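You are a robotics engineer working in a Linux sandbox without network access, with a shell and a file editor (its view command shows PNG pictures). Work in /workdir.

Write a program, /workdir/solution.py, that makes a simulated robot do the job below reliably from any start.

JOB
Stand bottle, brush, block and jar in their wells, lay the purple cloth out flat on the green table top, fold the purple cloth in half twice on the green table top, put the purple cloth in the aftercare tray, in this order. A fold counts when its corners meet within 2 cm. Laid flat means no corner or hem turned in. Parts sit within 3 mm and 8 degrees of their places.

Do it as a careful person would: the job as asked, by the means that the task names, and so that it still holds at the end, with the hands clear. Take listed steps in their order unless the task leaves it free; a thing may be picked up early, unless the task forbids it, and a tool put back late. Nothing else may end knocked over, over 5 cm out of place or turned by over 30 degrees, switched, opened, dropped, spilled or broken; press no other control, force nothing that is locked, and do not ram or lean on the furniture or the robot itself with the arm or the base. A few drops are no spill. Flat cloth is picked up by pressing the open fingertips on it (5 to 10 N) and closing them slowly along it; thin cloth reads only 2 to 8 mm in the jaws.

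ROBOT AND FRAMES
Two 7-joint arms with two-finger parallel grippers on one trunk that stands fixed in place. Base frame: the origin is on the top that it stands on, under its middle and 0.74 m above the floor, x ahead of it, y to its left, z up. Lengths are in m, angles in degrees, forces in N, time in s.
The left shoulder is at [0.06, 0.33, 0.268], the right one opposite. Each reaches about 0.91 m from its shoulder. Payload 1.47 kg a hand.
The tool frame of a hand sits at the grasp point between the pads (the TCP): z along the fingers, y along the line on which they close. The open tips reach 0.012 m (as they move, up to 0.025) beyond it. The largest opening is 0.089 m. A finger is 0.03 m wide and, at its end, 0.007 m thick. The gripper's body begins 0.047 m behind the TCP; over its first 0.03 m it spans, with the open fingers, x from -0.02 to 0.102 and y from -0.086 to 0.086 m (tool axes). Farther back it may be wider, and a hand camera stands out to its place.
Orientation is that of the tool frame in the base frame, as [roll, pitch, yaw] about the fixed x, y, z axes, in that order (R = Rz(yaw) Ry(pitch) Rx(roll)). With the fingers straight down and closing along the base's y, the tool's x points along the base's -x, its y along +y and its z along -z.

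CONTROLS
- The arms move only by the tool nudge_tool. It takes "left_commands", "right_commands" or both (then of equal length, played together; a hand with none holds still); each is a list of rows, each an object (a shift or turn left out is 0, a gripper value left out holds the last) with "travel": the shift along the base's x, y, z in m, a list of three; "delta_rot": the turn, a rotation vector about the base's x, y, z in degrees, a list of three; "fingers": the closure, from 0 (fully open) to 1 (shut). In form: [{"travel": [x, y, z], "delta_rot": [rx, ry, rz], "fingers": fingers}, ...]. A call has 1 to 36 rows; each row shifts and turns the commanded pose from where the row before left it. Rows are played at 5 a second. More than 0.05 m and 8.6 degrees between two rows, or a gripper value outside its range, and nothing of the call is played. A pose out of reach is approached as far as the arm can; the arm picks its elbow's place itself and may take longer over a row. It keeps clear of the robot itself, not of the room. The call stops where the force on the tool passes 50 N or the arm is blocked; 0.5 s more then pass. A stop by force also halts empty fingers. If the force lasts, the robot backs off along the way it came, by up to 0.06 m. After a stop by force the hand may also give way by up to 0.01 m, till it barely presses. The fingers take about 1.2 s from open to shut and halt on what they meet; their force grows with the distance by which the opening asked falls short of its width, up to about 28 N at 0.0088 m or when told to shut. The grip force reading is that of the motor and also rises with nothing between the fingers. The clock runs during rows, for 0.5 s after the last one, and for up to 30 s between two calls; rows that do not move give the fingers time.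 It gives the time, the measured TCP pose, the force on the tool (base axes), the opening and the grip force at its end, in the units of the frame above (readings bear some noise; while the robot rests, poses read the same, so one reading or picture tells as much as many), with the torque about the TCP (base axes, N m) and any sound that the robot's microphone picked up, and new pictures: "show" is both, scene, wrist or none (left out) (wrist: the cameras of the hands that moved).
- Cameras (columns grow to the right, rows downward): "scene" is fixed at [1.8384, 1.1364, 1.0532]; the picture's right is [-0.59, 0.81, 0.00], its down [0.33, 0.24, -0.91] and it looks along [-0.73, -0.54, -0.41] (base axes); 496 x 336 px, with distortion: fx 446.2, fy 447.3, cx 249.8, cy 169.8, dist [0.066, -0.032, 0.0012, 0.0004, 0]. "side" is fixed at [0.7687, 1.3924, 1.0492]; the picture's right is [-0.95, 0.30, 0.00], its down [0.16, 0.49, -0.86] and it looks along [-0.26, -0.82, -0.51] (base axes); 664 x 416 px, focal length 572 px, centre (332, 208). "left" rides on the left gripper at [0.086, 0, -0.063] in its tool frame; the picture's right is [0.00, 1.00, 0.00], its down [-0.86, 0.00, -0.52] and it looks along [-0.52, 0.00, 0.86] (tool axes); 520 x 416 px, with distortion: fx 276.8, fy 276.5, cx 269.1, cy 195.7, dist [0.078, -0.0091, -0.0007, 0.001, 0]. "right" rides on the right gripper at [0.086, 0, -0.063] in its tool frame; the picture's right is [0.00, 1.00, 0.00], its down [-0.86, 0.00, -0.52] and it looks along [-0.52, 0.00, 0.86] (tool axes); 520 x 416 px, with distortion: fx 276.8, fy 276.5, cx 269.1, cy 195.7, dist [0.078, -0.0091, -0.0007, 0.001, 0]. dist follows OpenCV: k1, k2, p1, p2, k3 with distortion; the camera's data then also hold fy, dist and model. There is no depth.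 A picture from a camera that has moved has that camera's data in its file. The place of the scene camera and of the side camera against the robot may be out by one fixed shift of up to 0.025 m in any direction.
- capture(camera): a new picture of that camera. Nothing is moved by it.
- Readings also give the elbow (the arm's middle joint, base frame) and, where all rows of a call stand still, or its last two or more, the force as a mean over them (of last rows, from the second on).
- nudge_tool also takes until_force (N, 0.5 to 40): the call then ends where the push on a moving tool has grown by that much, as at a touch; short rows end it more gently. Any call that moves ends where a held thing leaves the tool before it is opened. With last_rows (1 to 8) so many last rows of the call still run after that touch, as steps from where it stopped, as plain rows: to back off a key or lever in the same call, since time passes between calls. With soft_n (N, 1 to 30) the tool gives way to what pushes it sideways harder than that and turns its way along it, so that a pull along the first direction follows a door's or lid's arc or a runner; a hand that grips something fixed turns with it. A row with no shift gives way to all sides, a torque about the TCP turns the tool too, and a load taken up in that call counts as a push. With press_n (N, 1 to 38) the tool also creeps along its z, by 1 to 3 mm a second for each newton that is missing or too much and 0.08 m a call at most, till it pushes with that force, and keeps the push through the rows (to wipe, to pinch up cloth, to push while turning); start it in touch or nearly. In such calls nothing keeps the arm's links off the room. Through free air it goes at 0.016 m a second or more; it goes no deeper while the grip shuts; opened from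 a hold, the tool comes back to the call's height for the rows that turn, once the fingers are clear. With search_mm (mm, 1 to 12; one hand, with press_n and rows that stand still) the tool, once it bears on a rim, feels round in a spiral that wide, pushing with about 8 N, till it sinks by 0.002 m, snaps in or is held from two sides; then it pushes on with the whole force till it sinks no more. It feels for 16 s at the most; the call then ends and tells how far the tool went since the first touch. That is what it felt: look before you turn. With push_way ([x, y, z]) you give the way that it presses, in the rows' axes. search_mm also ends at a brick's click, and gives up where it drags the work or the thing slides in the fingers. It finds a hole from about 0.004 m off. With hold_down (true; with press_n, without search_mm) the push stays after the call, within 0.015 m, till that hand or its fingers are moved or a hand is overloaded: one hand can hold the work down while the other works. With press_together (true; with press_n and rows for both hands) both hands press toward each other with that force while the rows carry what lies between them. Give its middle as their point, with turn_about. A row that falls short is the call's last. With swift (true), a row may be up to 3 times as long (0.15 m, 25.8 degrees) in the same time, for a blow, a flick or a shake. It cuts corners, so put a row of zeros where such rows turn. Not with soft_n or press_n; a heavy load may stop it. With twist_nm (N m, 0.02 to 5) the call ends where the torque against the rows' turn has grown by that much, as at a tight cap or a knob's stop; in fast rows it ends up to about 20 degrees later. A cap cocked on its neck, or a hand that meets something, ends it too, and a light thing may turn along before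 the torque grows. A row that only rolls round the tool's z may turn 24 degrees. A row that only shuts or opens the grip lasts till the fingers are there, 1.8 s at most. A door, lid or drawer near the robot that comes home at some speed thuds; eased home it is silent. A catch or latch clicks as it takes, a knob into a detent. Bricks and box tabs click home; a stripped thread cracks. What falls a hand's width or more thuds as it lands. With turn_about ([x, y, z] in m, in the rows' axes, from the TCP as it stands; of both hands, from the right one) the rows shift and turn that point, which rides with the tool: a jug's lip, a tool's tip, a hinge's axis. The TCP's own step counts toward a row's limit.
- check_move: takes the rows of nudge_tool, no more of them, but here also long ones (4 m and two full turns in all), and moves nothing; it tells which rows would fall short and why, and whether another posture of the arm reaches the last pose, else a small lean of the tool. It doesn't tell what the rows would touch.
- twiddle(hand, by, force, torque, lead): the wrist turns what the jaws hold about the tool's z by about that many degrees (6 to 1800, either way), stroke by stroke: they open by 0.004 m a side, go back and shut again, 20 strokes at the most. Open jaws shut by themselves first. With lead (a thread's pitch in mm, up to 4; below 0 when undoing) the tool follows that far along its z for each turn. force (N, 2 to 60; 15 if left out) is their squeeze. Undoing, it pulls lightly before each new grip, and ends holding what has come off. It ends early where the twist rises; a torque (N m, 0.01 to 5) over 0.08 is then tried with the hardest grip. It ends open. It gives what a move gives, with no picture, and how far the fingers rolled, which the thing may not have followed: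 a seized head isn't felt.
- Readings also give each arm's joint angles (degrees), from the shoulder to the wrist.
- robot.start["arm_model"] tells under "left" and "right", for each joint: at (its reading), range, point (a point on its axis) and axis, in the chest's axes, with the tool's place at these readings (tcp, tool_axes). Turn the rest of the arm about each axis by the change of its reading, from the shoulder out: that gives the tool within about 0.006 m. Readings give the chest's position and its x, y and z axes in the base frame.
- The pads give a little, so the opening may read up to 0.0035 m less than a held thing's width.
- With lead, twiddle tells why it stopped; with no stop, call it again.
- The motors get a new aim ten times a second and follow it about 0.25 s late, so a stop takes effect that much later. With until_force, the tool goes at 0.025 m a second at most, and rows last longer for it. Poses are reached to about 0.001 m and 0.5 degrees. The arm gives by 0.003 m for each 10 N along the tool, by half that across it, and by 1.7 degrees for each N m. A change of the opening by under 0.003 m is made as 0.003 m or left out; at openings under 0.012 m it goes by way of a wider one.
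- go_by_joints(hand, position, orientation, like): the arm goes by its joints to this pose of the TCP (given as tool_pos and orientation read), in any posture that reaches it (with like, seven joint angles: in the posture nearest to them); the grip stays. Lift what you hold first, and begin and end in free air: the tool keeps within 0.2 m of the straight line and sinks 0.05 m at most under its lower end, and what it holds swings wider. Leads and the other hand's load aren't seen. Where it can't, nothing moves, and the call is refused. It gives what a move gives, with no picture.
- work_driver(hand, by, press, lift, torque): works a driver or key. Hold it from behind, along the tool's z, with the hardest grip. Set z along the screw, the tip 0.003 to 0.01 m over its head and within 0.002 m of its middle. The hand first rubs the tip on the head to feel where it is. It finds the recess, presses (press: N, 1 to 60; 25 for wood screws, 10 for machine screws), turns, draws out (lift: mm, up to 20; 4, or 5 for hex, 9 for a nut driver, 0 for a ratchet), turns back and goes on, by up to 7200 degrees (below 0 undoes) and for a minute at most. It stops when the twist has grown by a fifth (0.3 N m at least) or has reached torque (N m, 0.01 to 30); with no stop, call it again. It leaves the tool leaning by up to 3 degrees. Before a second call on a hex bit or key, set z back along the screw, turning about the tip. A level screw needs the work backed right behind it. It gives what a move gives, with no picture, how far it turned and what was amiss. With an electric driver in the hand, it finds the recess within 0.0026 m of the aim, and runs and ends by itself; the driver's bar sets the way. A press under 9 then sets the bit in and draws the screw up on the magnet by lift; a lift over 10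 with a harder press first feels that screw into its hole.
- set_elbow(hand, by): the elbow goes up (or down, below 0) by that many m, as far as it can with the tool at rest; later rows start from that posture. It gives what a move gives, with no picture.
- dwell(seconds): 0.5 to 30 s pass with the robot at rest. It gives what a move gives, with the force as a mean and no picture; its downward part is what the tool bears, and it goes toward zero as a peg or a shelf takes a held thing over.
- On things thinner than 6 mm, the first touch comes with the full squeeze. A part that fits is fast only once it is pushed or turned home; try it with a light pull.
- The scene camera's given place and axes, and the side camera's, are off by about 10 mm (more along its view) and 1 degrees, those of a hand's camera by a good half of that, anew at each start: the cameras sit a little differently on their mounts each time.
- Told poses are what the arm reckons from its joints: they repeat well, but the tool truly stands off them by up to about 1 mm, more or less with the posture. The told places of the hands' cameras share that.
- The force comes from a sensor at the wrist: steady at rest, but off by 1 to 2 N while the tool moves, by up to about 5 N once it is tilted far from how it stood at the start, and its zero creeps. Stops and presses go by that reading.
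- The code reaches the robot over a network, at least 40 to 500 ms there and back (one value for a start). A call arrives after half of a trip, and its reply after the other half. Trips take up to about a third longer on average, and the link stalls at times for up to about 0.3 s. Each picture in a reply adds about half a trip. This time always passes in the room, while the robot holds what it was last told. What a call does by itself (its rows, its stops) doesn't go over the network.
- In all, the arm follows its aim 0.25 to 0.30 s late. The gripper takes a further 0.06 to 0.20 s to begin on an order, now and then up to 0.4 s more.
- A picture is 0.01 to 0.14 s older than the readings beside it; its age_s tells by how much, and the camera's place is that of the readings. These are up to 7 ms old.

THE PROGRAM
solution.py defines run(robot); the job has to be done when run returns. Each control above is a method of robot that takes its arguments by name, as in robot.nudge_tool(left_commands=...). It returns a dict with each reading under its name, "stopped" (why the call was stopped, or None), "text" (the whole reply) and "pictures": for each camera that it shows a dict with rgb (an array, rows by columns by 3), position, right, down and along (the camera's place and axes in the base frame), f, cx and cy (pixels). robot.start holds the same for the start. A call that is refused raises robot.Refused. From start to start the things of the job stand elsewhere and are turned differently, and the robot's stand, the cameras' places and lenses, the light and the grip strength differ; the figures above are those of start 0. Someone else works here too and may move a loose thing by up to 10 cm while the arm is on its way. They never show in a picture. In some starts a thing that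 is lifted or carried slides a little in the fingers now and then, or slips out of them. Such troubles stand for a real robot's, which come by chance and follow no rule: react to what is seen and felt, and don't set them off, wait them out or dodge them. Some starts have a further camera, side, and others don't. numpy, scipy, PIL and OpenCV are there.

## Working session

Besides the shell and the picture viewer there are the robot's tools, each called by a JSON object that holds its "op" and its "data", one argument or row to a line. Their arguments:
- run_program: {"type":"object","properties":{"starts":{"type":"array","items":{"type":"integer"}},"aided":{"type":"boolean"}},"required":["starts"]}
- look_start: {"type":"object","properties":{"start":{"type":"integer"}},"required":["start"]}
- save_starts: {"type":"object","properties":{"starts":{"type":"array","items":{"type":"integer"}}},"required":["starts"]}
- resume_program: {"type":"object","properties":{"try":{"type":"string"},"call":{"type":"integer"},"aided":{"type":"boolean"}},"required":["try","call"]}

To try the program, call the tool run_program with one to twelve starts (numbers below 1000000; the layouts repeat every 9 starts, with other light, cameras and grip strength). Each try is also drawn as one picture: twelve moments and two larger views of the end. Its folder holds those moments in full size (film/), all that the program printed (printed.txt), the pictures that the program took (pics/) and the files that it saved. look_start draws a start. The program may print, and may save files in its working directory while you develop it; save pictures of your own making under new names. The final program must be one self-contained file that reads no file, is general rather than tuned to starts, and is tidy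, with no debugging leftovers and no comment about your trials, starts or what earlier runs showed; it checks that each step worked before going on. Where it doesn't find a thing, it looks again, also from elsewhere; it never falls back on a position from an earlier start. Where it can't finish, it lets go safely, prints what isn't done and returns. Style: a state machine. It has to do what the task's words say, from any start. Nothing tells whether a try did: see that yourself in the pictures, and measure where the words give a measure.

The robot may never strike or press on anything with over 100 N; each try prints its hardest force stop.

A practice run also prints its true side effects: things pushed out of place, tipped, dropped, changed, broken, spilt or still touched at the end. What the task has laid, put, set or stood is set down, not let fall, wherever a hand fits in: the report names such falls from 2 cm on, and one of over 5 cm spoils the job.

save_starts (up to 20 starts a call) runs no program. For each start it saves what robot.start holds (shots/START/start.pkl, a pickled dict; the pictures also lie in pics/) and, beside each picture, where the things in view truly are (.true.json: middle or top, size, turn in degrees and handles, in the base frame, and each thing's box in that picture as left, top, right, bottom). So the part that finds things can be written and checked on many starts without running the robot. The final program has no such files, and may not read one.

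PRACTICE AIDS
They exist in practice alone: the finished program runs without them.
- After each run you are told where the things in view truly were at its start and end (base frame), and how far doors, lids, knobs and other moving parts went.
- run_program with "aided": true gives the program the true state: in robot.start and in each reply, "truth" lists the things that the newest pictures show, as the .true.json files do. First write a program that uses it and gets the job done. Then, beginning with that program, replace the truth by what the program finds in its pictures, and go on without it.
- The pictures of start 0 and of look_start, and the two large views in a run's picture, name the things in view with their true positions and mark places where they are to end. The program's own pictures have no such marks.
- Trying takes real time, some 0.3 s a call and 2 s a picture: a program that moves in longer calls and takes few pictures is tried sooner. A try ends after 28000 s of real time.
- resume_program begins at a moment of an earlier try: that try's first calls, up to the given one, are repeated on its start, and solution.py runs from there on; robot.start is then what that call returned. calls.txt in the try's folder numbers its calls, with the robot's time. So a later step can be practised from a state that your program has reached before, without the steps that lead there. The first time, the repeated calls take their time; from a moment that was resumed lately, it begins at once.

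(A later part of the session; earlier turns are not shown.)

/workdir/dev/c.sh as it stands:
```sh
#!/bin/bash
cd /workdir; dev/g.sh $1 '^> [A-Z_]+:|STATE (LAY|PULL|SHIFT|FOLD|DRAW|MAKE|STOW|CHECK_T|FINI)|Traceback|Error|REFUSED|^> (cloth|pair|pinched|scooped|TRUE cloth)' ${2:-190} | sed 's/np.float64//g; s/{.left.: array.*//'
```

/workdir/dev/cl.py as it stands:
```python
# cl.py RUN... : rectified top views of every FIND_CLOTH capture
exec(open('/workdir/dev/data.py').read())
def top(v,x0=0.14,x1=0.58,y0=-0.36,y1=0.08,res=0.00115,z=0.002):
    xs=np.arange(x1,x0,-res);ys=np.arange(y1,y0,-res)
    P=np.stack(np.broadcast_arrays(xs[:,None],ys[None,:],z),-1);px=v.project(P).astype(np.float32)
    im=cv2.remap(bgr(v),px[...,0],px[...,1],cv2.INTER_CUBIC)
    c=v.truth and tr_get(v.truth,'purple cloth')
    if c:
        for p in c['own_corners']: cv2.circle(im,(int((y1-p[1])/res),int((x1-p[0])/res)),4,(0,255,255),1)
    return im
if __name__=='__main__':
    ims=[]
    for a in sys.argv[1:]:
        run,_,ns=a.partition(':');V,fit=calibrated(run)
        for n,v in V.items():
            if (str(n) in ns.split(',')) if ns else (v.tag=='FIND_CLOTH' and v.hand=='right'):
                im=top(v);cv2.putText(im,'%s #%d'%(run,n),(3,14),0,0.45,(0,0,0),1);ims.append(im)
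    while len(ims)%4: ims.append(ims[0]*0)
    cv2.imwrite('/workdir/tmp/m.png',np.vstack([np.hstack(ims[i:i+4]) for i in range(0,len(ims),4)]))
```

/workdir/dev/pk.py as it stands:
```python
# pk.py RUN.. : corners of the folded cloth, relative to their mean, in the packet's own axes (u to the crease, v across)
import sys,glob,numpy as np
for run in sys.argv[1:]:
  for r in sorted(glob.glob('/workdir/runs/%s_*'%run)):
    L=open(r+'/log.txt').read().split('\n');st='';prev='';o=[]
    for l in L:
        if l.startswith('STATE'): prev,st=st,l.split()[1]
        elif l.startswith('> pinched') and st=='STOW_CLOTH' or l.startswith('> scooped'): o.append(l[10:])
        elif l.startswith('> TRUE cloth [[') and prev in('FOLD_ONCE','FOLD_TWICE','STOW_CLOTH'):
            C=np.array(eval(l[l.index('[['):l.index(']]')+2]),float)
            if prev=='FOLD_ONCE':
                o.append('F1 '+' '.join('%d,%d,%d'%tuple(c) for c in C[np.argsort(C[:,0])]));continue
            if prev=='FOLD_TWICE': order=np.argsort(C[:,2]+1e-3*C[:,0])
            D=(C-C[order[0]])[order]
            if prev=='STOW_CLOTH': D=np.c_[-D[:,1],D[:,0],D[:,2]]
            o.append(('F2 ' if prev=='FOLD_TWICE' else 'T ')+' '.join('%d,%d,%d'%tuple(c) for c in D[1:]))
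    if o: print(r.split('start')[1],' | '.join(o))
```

{"op": "run_program", "data": {
  "starts": [57,58,59,60,61,62,63,64,65,66,67,68],
  "aided": true
}}

```text
start 57: the program ran to its end; ended at 486 s after 210 calls; force stops 0; side effects: none; picture: runs/078_start57/film.png
truly, at the start (base frame, m): aftercare tray middle [0.369, -0.384, 0.014], turned 89.0 degrees; chain wash bottle middle [0.346, -0.156, 0.04], turned 124.0 degrees; chain brush middle [0.2, -0.131, 0.038], turned 78.0 degrees; buffing block middle [0.333, -0.235, 0.03], turned 71.0 degrees; polish jar middle [0.481, -0.157, 0.021], turned 67.0 degrees; purple cloth middle [0.341, 0.231, 0.015], its own corners [[0.459, 0.182, 0.006], [0.465, 0.319, 0.023], [0.198, 0.301, 0.006], [0.205, 0.143, 0.007]], 60% lying open; green table top top [0.185, -0.073, 0.0], turned -90.0 degrees; aftercare tray top [0.401, -0.384, 0.004], turned -91.0 degrees; wooden tray middle [0.303, 0.222, 0.009], turned 91.0 degrees
truly, at the end (base frame, m): aftercare tray middle [0.368, -0.384, 0.014], turned 88.0 degrees; chain wash bottle middle [0.274, -0.448, 0.044], turned 122.0 degrees; chain brush middle [0.275, -0.406, 0.042], turned 32.0 degrees; buffing block middle [0.277, -0.368, 0.034], turned 87.0 degrees; polish jar middle [0.278, -0.321, 0.025], turned 66.0 degrees; purple cloth middle [0.406, -0.389, 0.008], its own corners [[0.343, -0.318, 0.007], [0.342, -0.316, 0.009], [0.339, -0.326, 0.01], [0.347, -0.321, 0.005]], 27% lying open; green table top top [0.185, -0.073, 0.0], turned -90.0 degrees; aftercare tray top [0.4, -0.386, 0.004], turned -92.0 degrees; wooden tray middle [0.303, 0.222, 0.009], turned 91.0 degrees; battery pack middle [0.27, 0.468, 0.025],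 turned 90.0 degrees; red lead middle [0.385, 0.538, 0.003]; yellow lead middle [0.465, 0.538, 0.003]; lens stand middle [0.269, 0.57, 0.055], turned 90.0 degrees

start 58: the program ran to its end; ended at 479 s after 199 calls; force stops 0; side effects: none; picture: runs/078_start58/film.png
truly, at the start (base frame, m): aftercare tray middle [0.339, -0.39, 0.014], turned 84.0 degrees; chain wash bottle middle [0.207, -0.148, 0.04], turned 53.0 degrees; chain brush middle [0.245, -0.201, 0.038], turned 113.0 degrees; buffing block middle [0.321, -0.172, 0.03], turned 81.0 degrees; polish jar middle [0.432, -0.148, 0.021], turned 116.0 degrees; purple cloth middle [0.341, 0.232, 0.013], its own corners [[0.452, 0.19, 0.009], [0.468, 0.327, 0.003], [0.196, 0.3, 0.001], [0.204, 0.144, 0.007]], 61% lying open; green table top top [0.185, -0.073, 0.0], turned -90.0 degrees; aftercare tray top [0.371, -0.393, 0.004], turned -96.0 degrees; wooden tray middle [0.271, 0.138, 0.009], turned 94.0 degrees
truly, at the end (base frame, m): aftercare tray middle [0.339, -0.391, 0.014], turned 83.0 degrees; chain wash bottle middle [0.24, -0.447, 0.044], turned 52.0 degrees; chain brush middle [0.244, -0.405, 0.042], turned 67.0 degrees; buffing block middle [0.249, -0.368, 0.034], turned 83.0 degrees; polish jar middle [0.255, -0.319, 0.025], turned 117.0 degrees; purple cloth middle [0.379, -0.402, 0.008], its own corners [[0.322, -0.322, 0.007], [0.327, -0.323, 0.008], [0.322, -0.331, 0.01], [0.326, -0.331, 0.005]], 27% lying open; green table top top [0.185, -0.073, 0.0], turned -90.0 degrees; aftercare tray top [0.371, -0.395, 0.004], turned -97.0 degrees; wooden tray middle [0.271, 0.138, 0.009], turned 94.0 degrees; battery pack middle [0.27, 0.468, 0.025], turned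 90.0 degrees; red lead middle [0.385, 0.538, 0.003]; yellow lead middle [0.465, 0.538, 0.003]; lens stand middle [0.269, 0.57, 0.055], turned 90.0 degrees

start 59: the program ran to its end; ended at 446 s after 201 calls; force stops 0; side effects: none; picture: runs/078_start59/film.png
truly, at the start (base frame, m): aftercare tray middle [0.379, -0.384, 0.014], turned 90.0 degrees; chain wash bottle middle [0.257, -0.12, 0.04], turned 106.0 degrees; chain brush middle [0.313, -0.132, 0.038], turned 110.0 degrees; buffing block middle [0.405, -0.221, 0.03], turned 89.0 degrees; polish jar middle [0.464, -0.135, 0.021], turned 109.0 degrees; purple cloth middle [0.341, 0.23, 0.014], its own corners [[0.463, 0.172, 0.006], [0.462, 0.318, 0.006], [0.196, 0.299, 0.008], [0.204, 0.143, 0.007]], 60% lying open; green table top top [0.185, -0.072, 0.0], turned -90.0 degrees; aftercare tray top [0.411, -0.384, 0.004], turned -90.0 degrees; wooden tray middle [0.338, 0.216, 0.009], turned 93.0 degrees
truly, at the end (base frame, m): aftercare tray middle [0.379, -0.385, 0.014], turned 90.0 degrees; chain wash bottle middle [0.286, -0.453, 0.044], turned 106.0 degrees; chain brush middle [0.286, -0.41, 0.042], turned 112.0 degrees; buffing block middle [0.287, -0.373, 0.034], turned 90.0 degrees; polish jar middle [0.287, -0.324, 0.025], turned 108.0 degrees; purple cloth middle [0.421, -0.387, 0.008], its own corners [[0.355, -0.317, 0.007], [0.358, -0.314, 0.01], [0.357, -0.324, 0.012], [0.359, -0.322, 0.005]], 27% lying open; green table top top [0.185, -0.072, 0.0], turned -90.0 degrees; aftercare tray top [0.411, -0.385, 0.004], turned -90.0 degrees; wooden tray middle [0.338, 0.216, 0.009], turned 93.0 degrees; battery pack middle [0.27, 0.468, 0.025], turned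 90.0 degrees; red lead middle [0.385, 0.538, 0.003]; yellow lead middle [0.465, 0.538, 0.003]; lens stand middle [0.269, 0.57, 0.055], turned 90.0 degrees

start 60: the program ran to its end; ended at 560 s after 239 calls; force stops 0; side effects: none; picture: runs/078_start60/film.png
truly, at the start (base frame, m): aftercare tray middle [0.378, -0.396, 0.014], turned 88.0 degrees; chain wash bottle middle [0.306, -0.148, 0.04], turned 52.0 degrees; chain brush middle [0.245, -0.127, 0.038], turned 65.0 degrees; buffing block middle [0.349, -0.235, 0.03], turned 117.0 degrees; polish jar middle [0.416, -0.135, 0.021], turned 98.0 degrees; purple cloth middle [0.341, 0.235, 0.011], its own corners [[0.455, 0.157, 0.001], [0.467, 0.328, 0.003], [0.196, 0.299, 0.001], [0.208, 0.145, 0.006]], 61% lying open; green table top top [0.185, -0.072, 0.0], turned -90.0 degrees; aftercare tray top [0.41, -0.398, 0.004], turned -92.0 degrees; wooden tray middle [0.277, 0.115, 0.009], turned 70.0 degrees
truly, at the end (base frame, m): aftercare tray middle [0.377, -0.399, 0.014], turned 88.0 degrees; chain wash bottle middle [0.282, -0.462, 0.044], turned 49.0 degrees; chain brush middle [0.284, -0.42, 0.042], turned 45.0 degrees; buffing block middle [0.286, -0.383, 0.034], turned 87.0 degrees; polish jar middle [0.288, -0.333, 0.025], turned 98.0 degrees; purple cloth middle [0.42, -0.403, 0.008], its own corners [[0.358, -0.33, 0.008], [0.36, -0.328, 0.009], [0.356, -0.337, 0.011], [0.368, -0.332, 0.005]], 27% lying open; green table top top [0.185, -0.072, 0.0], turned -90.0 degrees; aftercare tray top [0.409, -0.4, 0.004], turned -92.0 degrees; wooden tray middle [0.281, 0.148, 0.009], turned 78.0 degrees; battery pack middle [0.27, 0.468, 0.025], turned 90.0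 degrees; red lead middle [0.385, 0.538, 0.003]; yellow lead middle [0.465, 0.538, 0.003]; lens stand middle [0.269, 0.57, 0.055], turned 90.0 degrees

start 61: the program ran to its end; ended at 478 s after 227 calls; force stops 0; side effects: none; picture: runs/078_start61/film.png
truly, at the start (base frame, m): aftercare tray middle [0.372, -0.402, 0.014], turned 93.0 degrees; chain wash bottle middle [0.273, -0.257, 0.04], turned 66.0 degrees; chain brush middle [0.23, -0.166, 0.038], turned 57.0 degrees; buffing block middle [0.356, -0.131, 0.03], turned 54.0 degrees; polish jar middle [0.493, -0.118, 0.021], turned 116.0 degrees; purple cloth middle [0.341, 0.233, 0.011], its own corners [[0.443, 0.186, 0.003], [0.467, 0.328, 0.003], [0.196, 0.299, 0.001], [0.204, 0.145, 0.007]], 61% lying open; green table top top [0.185, -0.072, 0.0], turned -90.0 degrees; aftercare tray top [0.404, -0.4, 0.004], turned -87.0 degrees; wooden tray middle [0.262, 0.129, 0.009], turned 84.0 degrees
truly, at the end (base frame, m): aftercare tray middle [0.371, -0.403, 0.014], turned 93.0 degrees; chain wash bottle middle [0.282, -0.475, 0.044], turned 74.0 degrees; chain brush middle [0.281, -0.433, 0.042], turned 12.0 degrees; buffing block middle [0.278, -0.395, 0.034], turned 92.0 degrees; polish jar middle [0.277, -0.346, 0.025], turned 87.0 degrees; purple cloth middle [0.409, -0.404, 0.008], its own corners [[0.327, -0.333, 0.006], [0.34, -0.345, 0.008], [0.369, -0.341, 0.009], [0.33, -0.349, 0.005]], 28% lying open; green table top top [0.185, -0.072, 0.0], turned -90.0 degrees; aftercare tray top [0.403, -0.401, 0.004], turned -87.0 degrees; wooden tray middle [0.262, 0.129, 0.009], turned 84.0 degrees; battery pack middle [0.27, 0.468, 0.025], turned 90.0 degrees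; red lead middle [0.385, 0.538, 0.003]; yellow lead middle [0.465, 0.538, 0.003]; lens stand middle [0.269, 0.57, 0.055], turned 90.0 degrees

start 62: the program ran to its end; ended at 525 s after 214 calls; force stops 0; side effects: none; picture: runs/078_start62/film.png
truly, at the start (base frame, m): aftercare tray middle [0.301, -0.399, 0.014], turned 85.0 degrees; chain wash bottle middle [0.176, -0.23, 0.04], turned 62.0 degrees; chain brush middle [0.257, -0.221, 0.038], turned 96.0 degrees; buffing block middle [0.328, -0.251, 0.03], turned 90.0 degrees; polish jar middle [0.472, -0.19, 0.021], turned 129.0 degrees; purple cloth middle [0.341, 0.238, 0.01], its own corners [[0.447, 0.18, 0.001], [0.468, 0.328, 0.003], [0.196, 0.3, 0.001], [0.207, 0.143, 0.007]], 61% lying open; green table top top [0.185, -0.073, 0.0], turned -90.0 degrees; aftercare tray top [0.333, -0.401, 0.004], turned -95.0 degrees; wooden tray middle [0.272, 0.119, 0.009], turned 103.0 degrees
truly, at the end (base frame, m): aftercare tray middle [0.3, -0.4, 0.014], turned 85.0 degrees; chain wash bottle middle [0.203, -0.459, 0.044], turned 62.0 degrees; chain brush middle [0.207, -0.417, 0.042], turned 51.0 degrees; buffing block middle [0.209, -0.379, 0.034], turned 86.0 degrees; polish jar middle [0.213, -0.331, 0.025], turned 128.0 degrees; purple cloth middle [0.338, -0.405, 0.008], its own corners [[0.277, -0.331, 0.007], [0.284, -0.328, 0.009], [0.279, -0.338, 0.01], [0.281, -0.334, 0.005]], 26% lying open; green table top top [0.185, -0.073, 0.0], turned -90.0 degrees; aftercare tray top [0.332, -0.402, 0.004], turned -95.0 degrees; wooden tray middle [0.272, 0.139, 0.009], turned 98.0 degrees; battery pack middle [0.27, 0.468, 0.025], turned 90.0 degrees; red lead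 middle [0.385, 0.538, 0.003]; yellow lead middle [0.465, 0.538, 0.003]; lens stand middle [0.269, 0.57, 0.055], turned 90.0 degrees

start 63: the program ran to its end; ended at 531 s after 219 calls; force stops 0; side effects: none; picture: runs/078_start63/film.png
truly, at the start (base frame, m): aftercare tray middle [0.339, -0.394, 0.014], turned 86.0 degrees; chain wash bottle middle [0.187, -0.213, 0.04], turned 103.0 degrees; chain brush middle [0.267, -0.153, 0.038], turned 98.0 degrees; buffing block middle [0.357, -0.254, 0.03], turned 100.0 degrees; polish jar middle [0.466, -0.193, 0.021], turned 91.0 degrees; purple cloth middle [0.341, 0.232, 0.013], its own corners [[0.457, 0.168, 0.001], [0.467, 0.328, 0.003], [0.196, 0.3, 0.001], [0.206, 0.143, 0.007]], 62% lying open; green table top top [0.185, -0.072, 0.0], turned -90.0 degrees; aftercare tray top [0.371, -0.396, 0.004], turned -94.0 degrees; wooden tray middle [0.228, 0.145, 0.009], turned 85.0 degrees
truly, at the end (base frame, m): aftercare tray middle [0.338, -0.393, 0.014], turned 86.0 degrees; chain wash bottle middle [0.242, -0.452, 0.044], turned 103.0 degrees; chain brush middle [0.244, -0.411, 0.042], turned 78.0 degrees; buffing block middle [0.247, -0.373, 0.034], turned 85.0 degrees; polish jar middle [0.251, -0.324, 0.025], turned 91.0 degrees; purple cloth middle [0.376, -0.398, 0.008], its own corners [[0.313, -0.327, 0.007], [0.318, -0.324, 0.009], [0.316, -0.332, 0.01], [0.315, -0.329, 0.005]], 27% lying open; green table top top [0.185, -0.072, 0.0], turned -90.0 degrees; aftercare tray top [0.37, -0.395, 0.004], turned -94.0 degrees; wooden tray middle [0.228, 0.145, 0.009], turned 85.0 degrees; battery pack middle [0.27, 0.468, 0.025], turned 90.0 degrees; red lead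 middle [0.385, 0.538, 0.003]; yellow lead middle [0.465, 0.538, 0.003]; lens stand middle [0.269, 0.57, 0.055], turned 90.0 degrees

start 64: the program ran to its end; ended at 473 s after 198 calls; force stops 0; side effects: none; picture: runs/078_start64/film.png
truly, at the start (base frame, m): aftercare tray middle [0.288, -0.376, 0.014], turned 89.0 degrees; chain wash bottle middle [0.164, -0.109, 0.04], turned 126.0 degrees; chain brush middle [0.238, -0.128, 0.038], turned 94.0 degrees; buffing block middle [0.415, -0.167, 0.03], turned 61.0 degrees; polish jar middle [0.486, -0.286, 0.021], turned 66.0 degrees; purple cloth middle [0.341, 0.232, 0.012], its own corners [[0.458, 0.135, 0.026], [0.464, 0.327, 0.003], [0.195, 0.302, 0.001], [0.205, 0.142, 0.007]], 63% lying open; green table top top [0.185, -0.072, 0.0], turned -90.0 degrees; aftercare tray top [0.32, -0.376, 0.004], turned -91.0 degrees; wooden tray middle [0.299, 0.153, 0.009], turned 81.0 degrees
truly, at the end (base frame, m): aftercare tray middle [0.287, -0.375, 0.014], turned 89.0 degrees; chain wash bottle middle [0.194, -0.441, 0.044], turned 126.0 degrees; chain brush middle [0.194, -0.399, 0.042], turned 74.0 degrees; buffing block middle [0.196, -0.361, 0.034], turned 89.0 degrees; polish jar middle [0.196, -0.312, 0.025], turned 66.0 degrees; purple cloth middle [0.329, -0.381, 0.008], its own corners [[0.266, -0.31, 0.008], [0.27, -0.305, 0.008], [0.269, -0.314, 0.01], [0.269, -0.315, 0.005]], 27% lying open; green table top top [0.185, -0.072, 0.0], turned -90.0 degrees; aftercare tray top [0.319, -0.375, 0.004], turned -91.0 degrees; wooden tray middle [0.299, 0.153, 0.009], turned 81.0 degrees; battery pack middle [0.27, 0.468, 0.025], turned 90.0 degrees; red lead middle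 [0.385, 0.538, 0.003]; yellow lead middle [0.465, 0.538, 0.003]; lens stand middle [0.269, 0.57, 0.055], turned 90.0 degrees

start 65: the program ran to its end; ended at 723 s after 334 calls; force stops 0; side effects: none; picture: runs/078_start65/film.png
truly, at the start (base frame, m): aftercare tray middle [0.357, -0.382, 0.014], turned 88.0 degrees; chain wash bottle middle [0.359, -0.16, 0.04], turned 76.0 degrees; chain brush middle [0.26, -0.176, 0.038], turned 77.0 degrees; buffing block middle [0.353, -0.112, 0.03], turned 113.0 degrees; polish jar middle [0.442, -0.112, 0.021], turned 86.0 degrees; purple cloth middle [0.341, 0.232, 0.013], its own corners [[0.453, 0.169, 0.001], [0.467, 0.329, 0.003], [0.196, 0.301, 0.001], [0.205, 0.143, 0.007]], 61% lying open; green table top top [0.185, -0.073, 0.0], turned -90.0 degrees; aftercare tray top [0.389, -0.383, 0.004], turned -92.0 degrees; wooden tray middle [0.245, 0.144, 0.009], turned 82.0 degrees
truly, at the end (base frame, m): aftercare tray middle [0.358, -0.382, 0.014], turned 88.0 degrees; chain wash bottle middle [0.263, -0.445, 0.044], turned 77.0 degrees; chain brush middle [0.265, -0.404, 0.042], turned 77.0 degrees; buffing block middle [0.267, -0.366, 0.034], turned 88.0 degrees; polish jar middle [0.269, -0.317, 0.025], turned 86.0 degrees; purple cloth middle [0.398, -0.389, 0.008], its own corners [[0.333, -0.32, 0.007], [0.337, -0.317, 0.009], [0.335, -0.325, 0.01], [0.335, -0.322, 0.005]], 27% lying open; green table top top [0.185, -0.073, 0.0], turned -90.0 degrees; aftercare tray top [0.39, -0.383, 0.004], turned -92.0 degrees; wooden tray middle [0.245, 0.145, 0.009], turned 82.0 degrees; battery pack middle [0.27, 0.468, 0.025], turned 90.0 degrees; red lead middle [0.385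, 0.538, 0.003]; yellow lead middle [0.465, 0.538, 0.003]; lens stand middle [0.269, 0.57, 0.055], turned 90.0 degrees

start 66: the program ran to its end; ended at 612 s after 282 calls; force stops 0; side effects: none; picture: runs/078_start66/film.png
truly, at the start (base frame, m): aftercare tray middle [0.369, -0.384, 0.014], turned 89.0 degrees; chain wash bottle middle [0.346, -0.155, 0.04], turned 124.0 degrees; chain brush middle [0.2, -0.131, 0.038], turned 78.0 degrees; buffing block middle [0.333, -0.235, 0.03], turned 71.0 degrees; polish jar middle [0.481, -0.157, 0.021], turned 67.0 degrees; purple cloth middle [0.341, 0.231, 0.015], its own corners [[0.459, 0.183, 0.006], [0.465, 0.319, 0.023], [0.198, 0.301, 0.006], [0.205, 0.143, 0.007]], 60% lying open; green table top top [0.185, -0.072, 0.0], turned -90.0 degrees; aftercare tray top [0.401, -0.384, 0.004], turned -91.0 degrees; wooden tray middle [0.303, 0.222, 0.009], turned 91.0 degrees
truly, at the end (base frame, m): aftercare tray middle [0.37, -0.385, 0.014], turned 89.0 degrees; chain wash bottle middle [0.276, -0.451, 0.044], turned 18.0 degrees; chain brush middle [0.277, -0.409, 0.042], turned 33.0 degrees; buffing block middle [0.277, -0.372, 0.034], turned 89.0 degrees; polish jar middle [0.279, -0.322, 0.025], turned 64.0 degrees; purple cloth middle [0.409, -0.391, 0.008], its own corners [[0.343, -0.324, 0.007], [0.346, -0.317, 0.008], [0.343, -0.325, 0.01], [0.349, -0.325, 0.005]], 27% lying open; green table top top [0.185, -0.072, 0.0], turned -90.0 degrees; aftercare tray top [0.402, -0.386, 0.004], turned -91.0 degrees; wooden tray middle [0.303, 0.222, 0.009], turned 91.0 degrees; battery pack middle [0.27, 0.468, 0.025], turned 90.0 degrees; red lead middle [0.385, 0.538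, 0.003]; yellow lead middle [0.465, 0.538, 0.003]; lens stand middle [0.269, 0.57, 0.055], turned 90.0 degrees

start 67: the program ran to its end; ended at 495 s after 197 calls; force stops 0; side effects: none; picture: runs/078_start67/film.png
truly, at the start (base frame, m): aftercare tray middle [0.339, -0.39, 0.014], turned 84.0 degrees; chain wash bottle middle [0.207, -0.148, 0.04], turned 53.0 degrees; chain brush middle [0.245, -0.201, 0.038], turned 113.0 degrees; buffing block middle [0.321, -0.172, 0.03], turned 81.0 degrees; polish jar middle [0.432, -0.148, 0.021], turned 116.0 degrees; purple cloth middle [0.341, 0.232, 0.013], its own corners [[0.452, 0.19, 0.009], [0.468, 0.327, 0.003], [0.196, 0.3, 0.001], [0.204, 0.144, 0.007]], 61% lying open; green table top top [0.185, -0.072, 0.0], turned -90.0 degrees; aftercare tray top [0.371, -0.393, 0.004], turned -96.0 degrees; wooden tray middle [0.271, 0.138, 0.009], turned 94.0 degrees
truly, at the end (base frame, m): aftercare tray middle [0.337, -0.393, 0.014], turned 82.0 degrees; chain wash bottle middle [0.236, -0.448, 0.044], turned 49.0 degrees; chain brush middle [0.242, -0.406, 0.042], turned 66.0 degrees; buffing block middle [0.248, -0.369, 0.034], turned 84.0 degrees; polish jar middle [0.254, -0.321, 0.025], turned 115.0 degrees; purple cloth middle [0.377, -0.406, 0.008], its own corners [[0.322, -0.328, 0.007], [0.326, -0.323, 0.008], [0.323, -0.332, 0.01], [0.327, -0.332, 0.005]], 27% lying open; green table top top [0.185, -0.072, 0.0], turned -90.0 degrees; aftercare tray top [0.369, -0.398, 0.004], turned -98.0 degrees; wooden tray middle [0.271, 0.138, 0.009], turned 94.0 degrees; battery pack middle [0.27, 0.468, 0.025], turned 90.0 degrees; red lead middle [0.385, 0.538,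 0.003]; yellow lead middle [0.465, 0.538, 0.003]; lens stand middle [0.269, 0.57, 0.055], turned 90.0 degrees

start 68: the program ran to its end; ended at 467 s after 213 calls; force stops 0; side effects: none; picture: runs/078_start68/film.png
truly, at the start (base frame, m): aftercare tray middle [0.379, -0.384, 0.014], turned 90.0 degrees; chain wash bottle middle [0.257, -0.12, 0.04], turned 106.0 degrees; chain brush middle [0.313, -0.132, 0.038], turned 110.0 degrees; buffing block middle [0.405, -0.221, 0.03], turned 89.0 degrees; polish jar middle [0.464, -0.135, 0.021], turned 109.0 degrees; purple cloth middle [0.341, 0.23, 0.014], its own corners [[0.463, 0.172, 0.006], [0.462, 0.318, 0.006], [0.196, 0.299, 0.008], [0.204, 0.143, 0.007]], 60% lying open; green table top top [0.185, -0.073, 0.0], turned -90.0 degrees; aftercare tray top [0.411, -0.384, 0.004], turned -90.0 degrees; wooden tray middle [0.338, 0.216, 0.009], turned 93.0 degrees
truly, at the end (base frame, m): aftercare tray middle [0.379, -0.383, 0.014], turned 90.0 degrees; chain wash bottle middle [0.288, -0.449, 0.044], turned 108.0 degrees; chain brush middle [0.288, -0.408, 0.042], turned 109.0 degrees; buffing block middle [0.287, -0.371, 0.034], turned 89.0 degrees; polish jar middle [0.288, -0.321, 0.025], turned 105.0 degrees; purple cloth middle [0.42, -0.387, 0.008], its own corners [[0.35, -0.319, 0.007], [0.357, -0.317, 0.008], [0.356, -0.324, 0.01], [0.354, -0.323, 0.005]], 27% lying open; green table top top [0.185, -0.073, 0.0], turned -90.0 degrees; aftercare tray top [0.411, -0.383, 0.004], turned -90.0 degrees; wooden tray middle [0.339, 0.216, 0.009], turned 93.0 degrees; battery pack middle [0.27, 0.468, 0.025], turned 90.0 degrees; red lead middle [0.385, 0.538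, 0.003]; yellow lead middle [0.465, 0.538, 0.003]; lens stand middle [0.269, 0.57, 0.055], turned 90.0 degrees
```

```bash
cd /workdir; python3 dev/sum.py 078 | cut -c1-170; python3 dev/pk.py 078
```

```text
078_start57 L3 SrgsrgsrgsrgXfrgsf.MD.L.P.1.(7)2.h.(12)Tc(11)!
      1 x GRIP_PART: the fingers did not close on the jar
078_start58 L4 Srgsrgsrgsrgsf.MD.L.P.1.(9)2.h.(13)Tc(10)!
078_start59 L5 Sfrgsrgsrgsrgsf.MD.L.P.1.(9)2.h.(13)Tc(10)!
078_start60 L6 SrgsrgsrgsXBdfrgsrgsf.MD.L.P.1.(15)2.h.(18)Tc(14)!
      1 x SEAT_PART: the tray is not where it was
078_start61 L7 Srgsrgsrgsrrrgsf.MD.L.P.1.h.(36)2XX.(43)2.h.(48)Tc(43)!
      1 x FOLD_TWICE: the fingers have not caught the cloth's end
      1 x LET_GO: the arm fell short
078_start62 L8 Sfrgsrgsrgsrgsf.MD.L.P.1.(8)2.h.(12)Tc(11)!
078_start63 L0 Srgsrgsrgsrgsf.MD.L.P.1.(9)2.h.(10)Tc(8)!
078_start64 L1 Srgsrgsrgsrgsf.MD.L.P.1.(9)2.h.(15)Tc(10)!
078_start65 L2 SrgsXBdfrgsrgsrgsXBdfrgsXBdfrgsXBdfrgsXBdfrgXfrgsrgsf.MD.L.P.1.(8)2.h.(7)Tc(8)!
      5 x SEAT_PART: the tray is not where it was
      1 x CARRY_PART: stopped in row 7 (right hand): the held thing left the tool; the commanded pose is now
078_start66 L3 SrgXfrgdfrgdfrgsrgsrgsXBdfrgsrgXfrgsf.MD.L.P.1.(7)2.h.(14)Tc(9)!
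      1 x CARRY_PART: stopped in row 9 (right hand): the held thing left the tool; the commanded pose is now
      1 x SEAT_PART: the tray is not where it was
      1 x CARRY_PART: stopped in row 5 (right hand): the held thing left the tool; the commanded pose is now
078_start67 L4 Srgsrgsrgsrgsf.MD.L.P.1.(7)2.h.(15)Tc(10)!
078_start68 L5 SrgXfrgsrgsrgsrgsf.MD.L.P.1.(9)2.h.(13)Tc(8)!
      1 x CARRY_PART: stopped in row 1 (right hand): the held thing left the tool; the commanded pose is now
57 F1 278,-132,4 281,-129,1 555,-129,3 559,-129,-3 | [0.0025, 0.0027] | F2 -4,-3,2 -9,-3,4 2,-7,5 | [0.004] | T -3,-4,2 -5,-5,4 5,-8,5
58 F1 275,-144,2 283,-140,1 554,-143,3 558,-141,-4 | [0.0029, 0.0029] | F2 -10,-4,1 -14,1,3 -7,-2,5 | [0.004] | T -9,-4,2 -8,1,3 0,-4,5
59 F1 280,-129,3 282,-126,1 557,-130,3 559,-126,-5 | [0.0027, 0.0027] | F2 -6,-3,2 -13,0,5 -2,-1,7 | [0.0041] | T -5,-4,2 -8,-1,5 2,-2,7
60 F1 277,-157,5 277,-143,1 554,-162,3 556,-162,-2 | [0.0024, 0.0029] | F2 -1,-14,2 -6,-12,4 4,-16,7 | [0.004] | T -2,-10,3 -4,-8,4 5,-12,6
61 F1 280,-164,2 298,-165,1 558,-162,-1 573,-131,-10 | [0.0, 0.0036] | [0.0016, 0.0036] | F2 -17,-1,1 -13,12,2 -17,45,5 | [0.0092] | T -16,-3,1 -4,10,3 -8,39,4
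62 F1 279,-153,5 283,-150,1 557,-154,2 559,-152,-5 | [0.0027, 0.0027] | F2 -5,-3,3 -10,3,4 0,0,6 | [0.004] | T -3,-4,2 -6,3,4 4,-2,5
63 F1 280,-153,3 282,-151,1 556,-157,3 559,-155,-5 | [0.0028, 0.0028] | F2 -3,-2,2 -6,4,4 3,1,5 | [0.0041] | T -2,-2,2 -5,3,4 3,1,5
64 F1 278,-145,5 285,-143,1 555,-147,2 559,-142,-5 | [0.0023, 0.0023] | F2 -16,3,2 -7,-2,2 -8,5,7 | [0.0037] | T -10,1,3 -5,-3,3 -1,0,5
65 F1 281,-147,3 283,-145,1 557,-150,3 559,-148,-4 | [0.0027, 0.0024] | F2 -2,-2,2 -6,2,4 2,0,6 | [0.0041] | T -2,-2,2 -5,2,4 3,0,5
66 F1 275,-124,4 278,-119,1 552,-133,4 555,-133,-1 | [0.0027, 0.0027] | F2 -15,-2,1 -4,-5,2 -8,-5,5 | [0.004] | T -8,-3,3 -1,-6,2 0,-6,5
67 F1 278,-142,3 282,-137,1 557,-142,3 560,-139,-3 | [0.0032, 0.0029] | F2 -4,-5,2 -13,-2,3 -4,-3,5 | [0.004] | T -4,-5,2 -9,-1,3 0,-4,5
68 F1 277,-131,4 283,-128,1 555,-132,3 560,-129,-4 | [0.0032, 0.0024] | F2 -6,-3,2 -12,5,3 -8,5,6 | [0.0041] | T -4,-4,2 -6,3,3 1,2,5
```

```bash
cd /workdir && awk '/STATE PULL_BACK/{f=1} f' runs/078_start61/log.txt | grep -v "capture\|sits\|edge" | sed 's/ q\[[^]]*\]//g; s/{.left.: array.*//; s/stopped in row.*//' | cut -c1-200 | head -64; python3 dev/cl.py 078_start61 >/dev/null; python3 - <<'EOF'
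import cv2
im=cv2.imread('/workdir/tmp/m.png');cv2.imwrite('/workdir/tmp/m.png',cv2.resize(im,None,fx=0.75,fy=0.75,interpolation=cv2.INTER_AREA))
EOF
```

```text
STATE PULL_BACK 250.2 n 126
> pair 0.03086587657971444 
  #127 254s go_by  r p[0.6082, -0.184, 0.4754] F[-0.8, -0.7, -0.3] w0.0884  
  #128 256s go_by  r p[0.3578, -0.2624, 0.1754] F[0.3, -0.6, -0.1] w0.0884  
  #129 257s nudge  r p[0.3595, -0.2639, 0.1756] F[0.1, -0.5, 0.0] w0.0023  
  #130 261s go_by  l p[0.3506, -0.0304, 0.1755] F[-0.1, -0.3, 0.8] w0.0497  
  #131 262s nudge  l p[0.3504, -0.0293, 0.1752] F[-0.2, 0.3, 0.2] w0.0020  
  #132 264s nudge  l p[0.3501, -0.0297, 0.0373] F[0.2, 0.5, 0.1] w0.0020 r p[0.3589, -0.2634, 0.0378] F[0.0, -0.3, 0.0] w0.0023  
  #133 266s nudge {'until_force': 3.5} l p[0.3509, -0.0297, 0.026] F[-0.2, 0.0, 1.2] w0.0020 STOP 
  #134 268s nudge {'until_force': 3.5} r p[0.3592, -0.2632, 0.0258] F[-0.2, -0.3, 1.5] w0.0023 STOP 
  #135 269s nudge {'press_n': 5, 'push_way': [0, 0, -1]} l p[0.3515, -0.0307, 0.0259] F[-1.1, 1.2, 6.0] w0.0020 r p[0.3592, -0.2631, 0.0256] F[-0.7, -0.3, 5.4] w0.0023  
  #136 272s nudge {'press_n': 5, 'push_way': [0, 0, -1]} l p[0.2522, -0.0321, 0.0258] F[0.9, -0.2, 4.1] w0.0020 r p[0.2618, -0.2672, 0.0258] F[1.1, -0.5, 3.4] w0.0023  
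  #137 274s nudge  l p[0.2514, -0.0311, 0.0736] F[-0.1, 0.3, 0.4] w0.0020 r p[0.2607, -0.2674, 0.0746] F[0.2, -0.4, -0.5] w0.0023  
STATE FIND_CLOTH 274.2 n 137
  #138 278s nudge  l p[0.3994, 0.2602, 0.2199] F[-0.3, -0.2, 0.2] w0.0020  
  #139 281s nudge  r p[0.2606, -0.2676, 0.1301] F[0.1, -0.5, -0.3] w0.0023  
  #140 283s go_by  r p[0.4396, -0.0186, 0.2714] F[0.1, -1.0, -0.4] w0.0023  
  #141 285s go_by  r p[0.5393, -0.0544, 0.5034] F[-0.6, -0.7, -0.3] w0.0023  
  #142 287s go_by  r p[0.5405, -0.2178, 0.4487] F[-0.7, -0.7, -0.2] w0.0023  
  #143 289s go_by  r p[0.3326, -0.144, 0.3057] F[0.0, -0.3, -0.1] w0.0023  
  #144 290s nudge  r p[0.3318, -0.1451, 0.3049] F[0.2, -0.7, -0.2] w0.0887  
> cloth [[0.2506, -0.2881], [0.5228, -0.2777], [0.5114, -0.0031], [0.2396, -0.016]] [0.2724 0.2749 0.2721 0.2724] 0.976 [-0.0205 -0.0319]
> TRUE cloth [[249, -290, 1], [525, -280, 2], [515, -1, 1], [239, -15, 4]] dist [276, 393, 275, 279, 390, 276] {'lies_open': 1.0}
STATE FOLD_ONCE 290.5 n 145
> pair 0.028787568977751237 
  #146 293s go_by  r p[0.5707, -0.0035, 0.4119] F[-0.2, -1.1, -0.2] w0.0887  
  #147 296s go_by  r p[0.5058, -0.1381, 0.1759] F[0.0, -0.5, -0.2] w0.0887  
  #148 296s nudge  r p[0.5058, -0.1368, 0.1746] F[0.2, -0.4, 0.0] w0.0409  
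  #149 299s go_by  l p[0.3505, 0.0214, 0.1719] F[-1.3, 0.2, 1.0] w0.0020  
  #150 300s go_by  l p[0.2566, -0.1543, 0.1756] F[0.0, 0.0, 0.4] w0.0020  
  #151 302s nudge  l p[0.2564, -0.1553, 0.1753] F[-0.3, 0.2, 0.3] w0.0360  
  #152 304s nudge  l p[0.2562, -0.1558, 0.0375] F[-0.5, 0.3, 0.3] w0.0360 r p[0.5059, -0.1368, 0.0366] F[0.2, -0.4, -0.1] w0.0364  
  #153 306s nudge {'until_force': 4.8999999999999995} l p[0.2565, -0.1566, 0.0258] F[-0.2, 0.3, 2.2] w0.0360 STOP 
  #154 307s nudge {'until_force': 4.8999999999999995} r p[0.5064, -0.1367, 0.0253] F[0.5, -0.3, 1.0] w0.0364 STOP 
  #155 309s nudge {'press_n': 7, 'push_way': [0, 0, -1]} l p[0.2568, -0.1575, 0.0257] F[-1.1, 1.4, 8.1] w0.0364 r p[0.5068, -0.1364, 0.025] F[-0.4, -0.9, 6.4] w0.0364  
  #156 316s nudge {'press_n': 7, 'push_way': [0, 0, -1]} l p[0.2572, -0.1577, 0.0261] F[0.0, 0.8, 5.7] w0.0029 r p[0.5072, -0.137, 0.0252] F[-0.6, -1.4, 7.0] w0.0036  
  #157 317s nudge  l p[0.2567, -0.1561, 0.0286] F[0.8, 0.5, 1.0] w0.0029 r p[0.5053, -0.1371, 0.0273] F[-0.1, -0.7, 0.1] w0.0032  
> pinched [0.0029, 0.0032]
  #158 321s nudge  l p[0.2926, -0.2509, 0.1697] F[0.8, 0.1, -0.1] w0.0029 r p[0.5429, -0.2495, 0.1697] F[-0.3, -0.5, 0.0] w0.0023  
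  #159 325s nudge  l p[0.2928, -0.0301, 0.0285] F[1.8, -0.2, 0.1] w0.0029 r p[0.5432, -0.0288, 0.0285] F[-0.7, -0.6, 1.0] w0.0023  
  #160 326s nudge  l p[0.2927, -0.0171, 0.0295] F[1.4, -0.2, 1.9] w0.0295 r p[0.5438, -0.0155, 0.0288] F[0.7, -1.3, 1.8] w0.0295  
  #161 328s nudge  l p[0.2918, 0.0033, 0.0782] F[0.5, -0.1, -0.1] w0.0295 r p[0.543, 0.005, 0.0781] F[0.2, -0.4, 0.2] w0.0295  
STATE FIND_CLOTH 328.1 n 161
  #162 330s nudge  l p[0.2925, 0.0029, 0.1309] F[0.6, 0.2, -0.2] w0.0295  
  #163 332s go_by  l p[0.3963, 0.2396, 0.1411] F[-0.1, 0.3, -0.2] w0.0295  
  #164 333s go_by  l p[0.4006, 0.2598, 0.2207] F[0.1, 0.0, 0.6] w0.0295  
  #165 334s nudge  l p[0.3994, 0.2595, 0.219] F[-0.1, 0.2, 0.5] w0.0295  
  #166 337s nudge  r p[0.3592, -0.1027, 0.3055] F[0.4, -0.8, -0.2] w0.0887  
> cloth [[0.281, -0.1626], [0.5569, -0.1632], [0.5689, -0.0262], [0.2846, -0.0282]] [0.276  0.1375 0.2844 0.1344] 0.501 [0.0143 0.0263]
> TRUE cloth [[280, -164, 2], [558, -162, -1], [573, -131, -10], [298, -165, 1]] dist [278, 295, 18, 36, 260, 277] {'lies_open': 0.51}
STATE SHIFT_CLOTH 336.7 n 167
  #168 340s nudge  r p[0.3283, -0.0899, 0.0853] F[0.3, -0.5, 0.0] w0.0700  
  #169 342s nudge  r p[0.3283, -0.0898, 0.0453] F[0.4, -0.3, 0.2] w0.0700  
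  #170 344s nudge {'until_force': 3.5} r p[0.3292, -0.0896, 0.0212] F[0.5, -0.3, 1.7] w0.0700 STOP 
  #171 345s nudge {'press_n': 5, 'push_way': [0, 0, -1]} r p[0.3289, -0.09, 0.0207] F[-0.1, -0.9, 5.6] w0.0704  
  #172 347s nudge {'press_n': 5, 'push_way': [0, 0, -1]} r p[0.321, -0.093, 0.0205] F[1.8, -0.1, 5.3] w0.0704  
  #173 348s nudge  r p[0.3193, -0.0935, 0.0696] F[0.2, -0.5, 0.1] w0.0700  
STATE FIND_CLOTH 348.4 n 173
  #174 351s nudge  r p[0.4551, -0.0965, 0.3226] F[0.3, -0.4, -0.1] w0.0887  
> cloth [[0.2727, -0.164], [0.5492, -0.1667], [0.5569, -0.0292], [0.275, -0.032]] [0.2764 0.1377 0.2818 0.132 ] 0.505 [0.0059 0.0136]
> TRUE cloth [[272, -166, 2], [550, -165, 1], [567, -134, -4], [290, -167, 1]] dist [278, 297, 18, 36, 260, 279] {'lies_open': 0.53}
STATE FOLD_TWICE 351.3 n 175
> pair 0.010696227779942148 
  #176 354s go_by  r p[0.5353, -0.1558, 0.1963] F[0.5, -0.5, 0.0] w0.0887  
```

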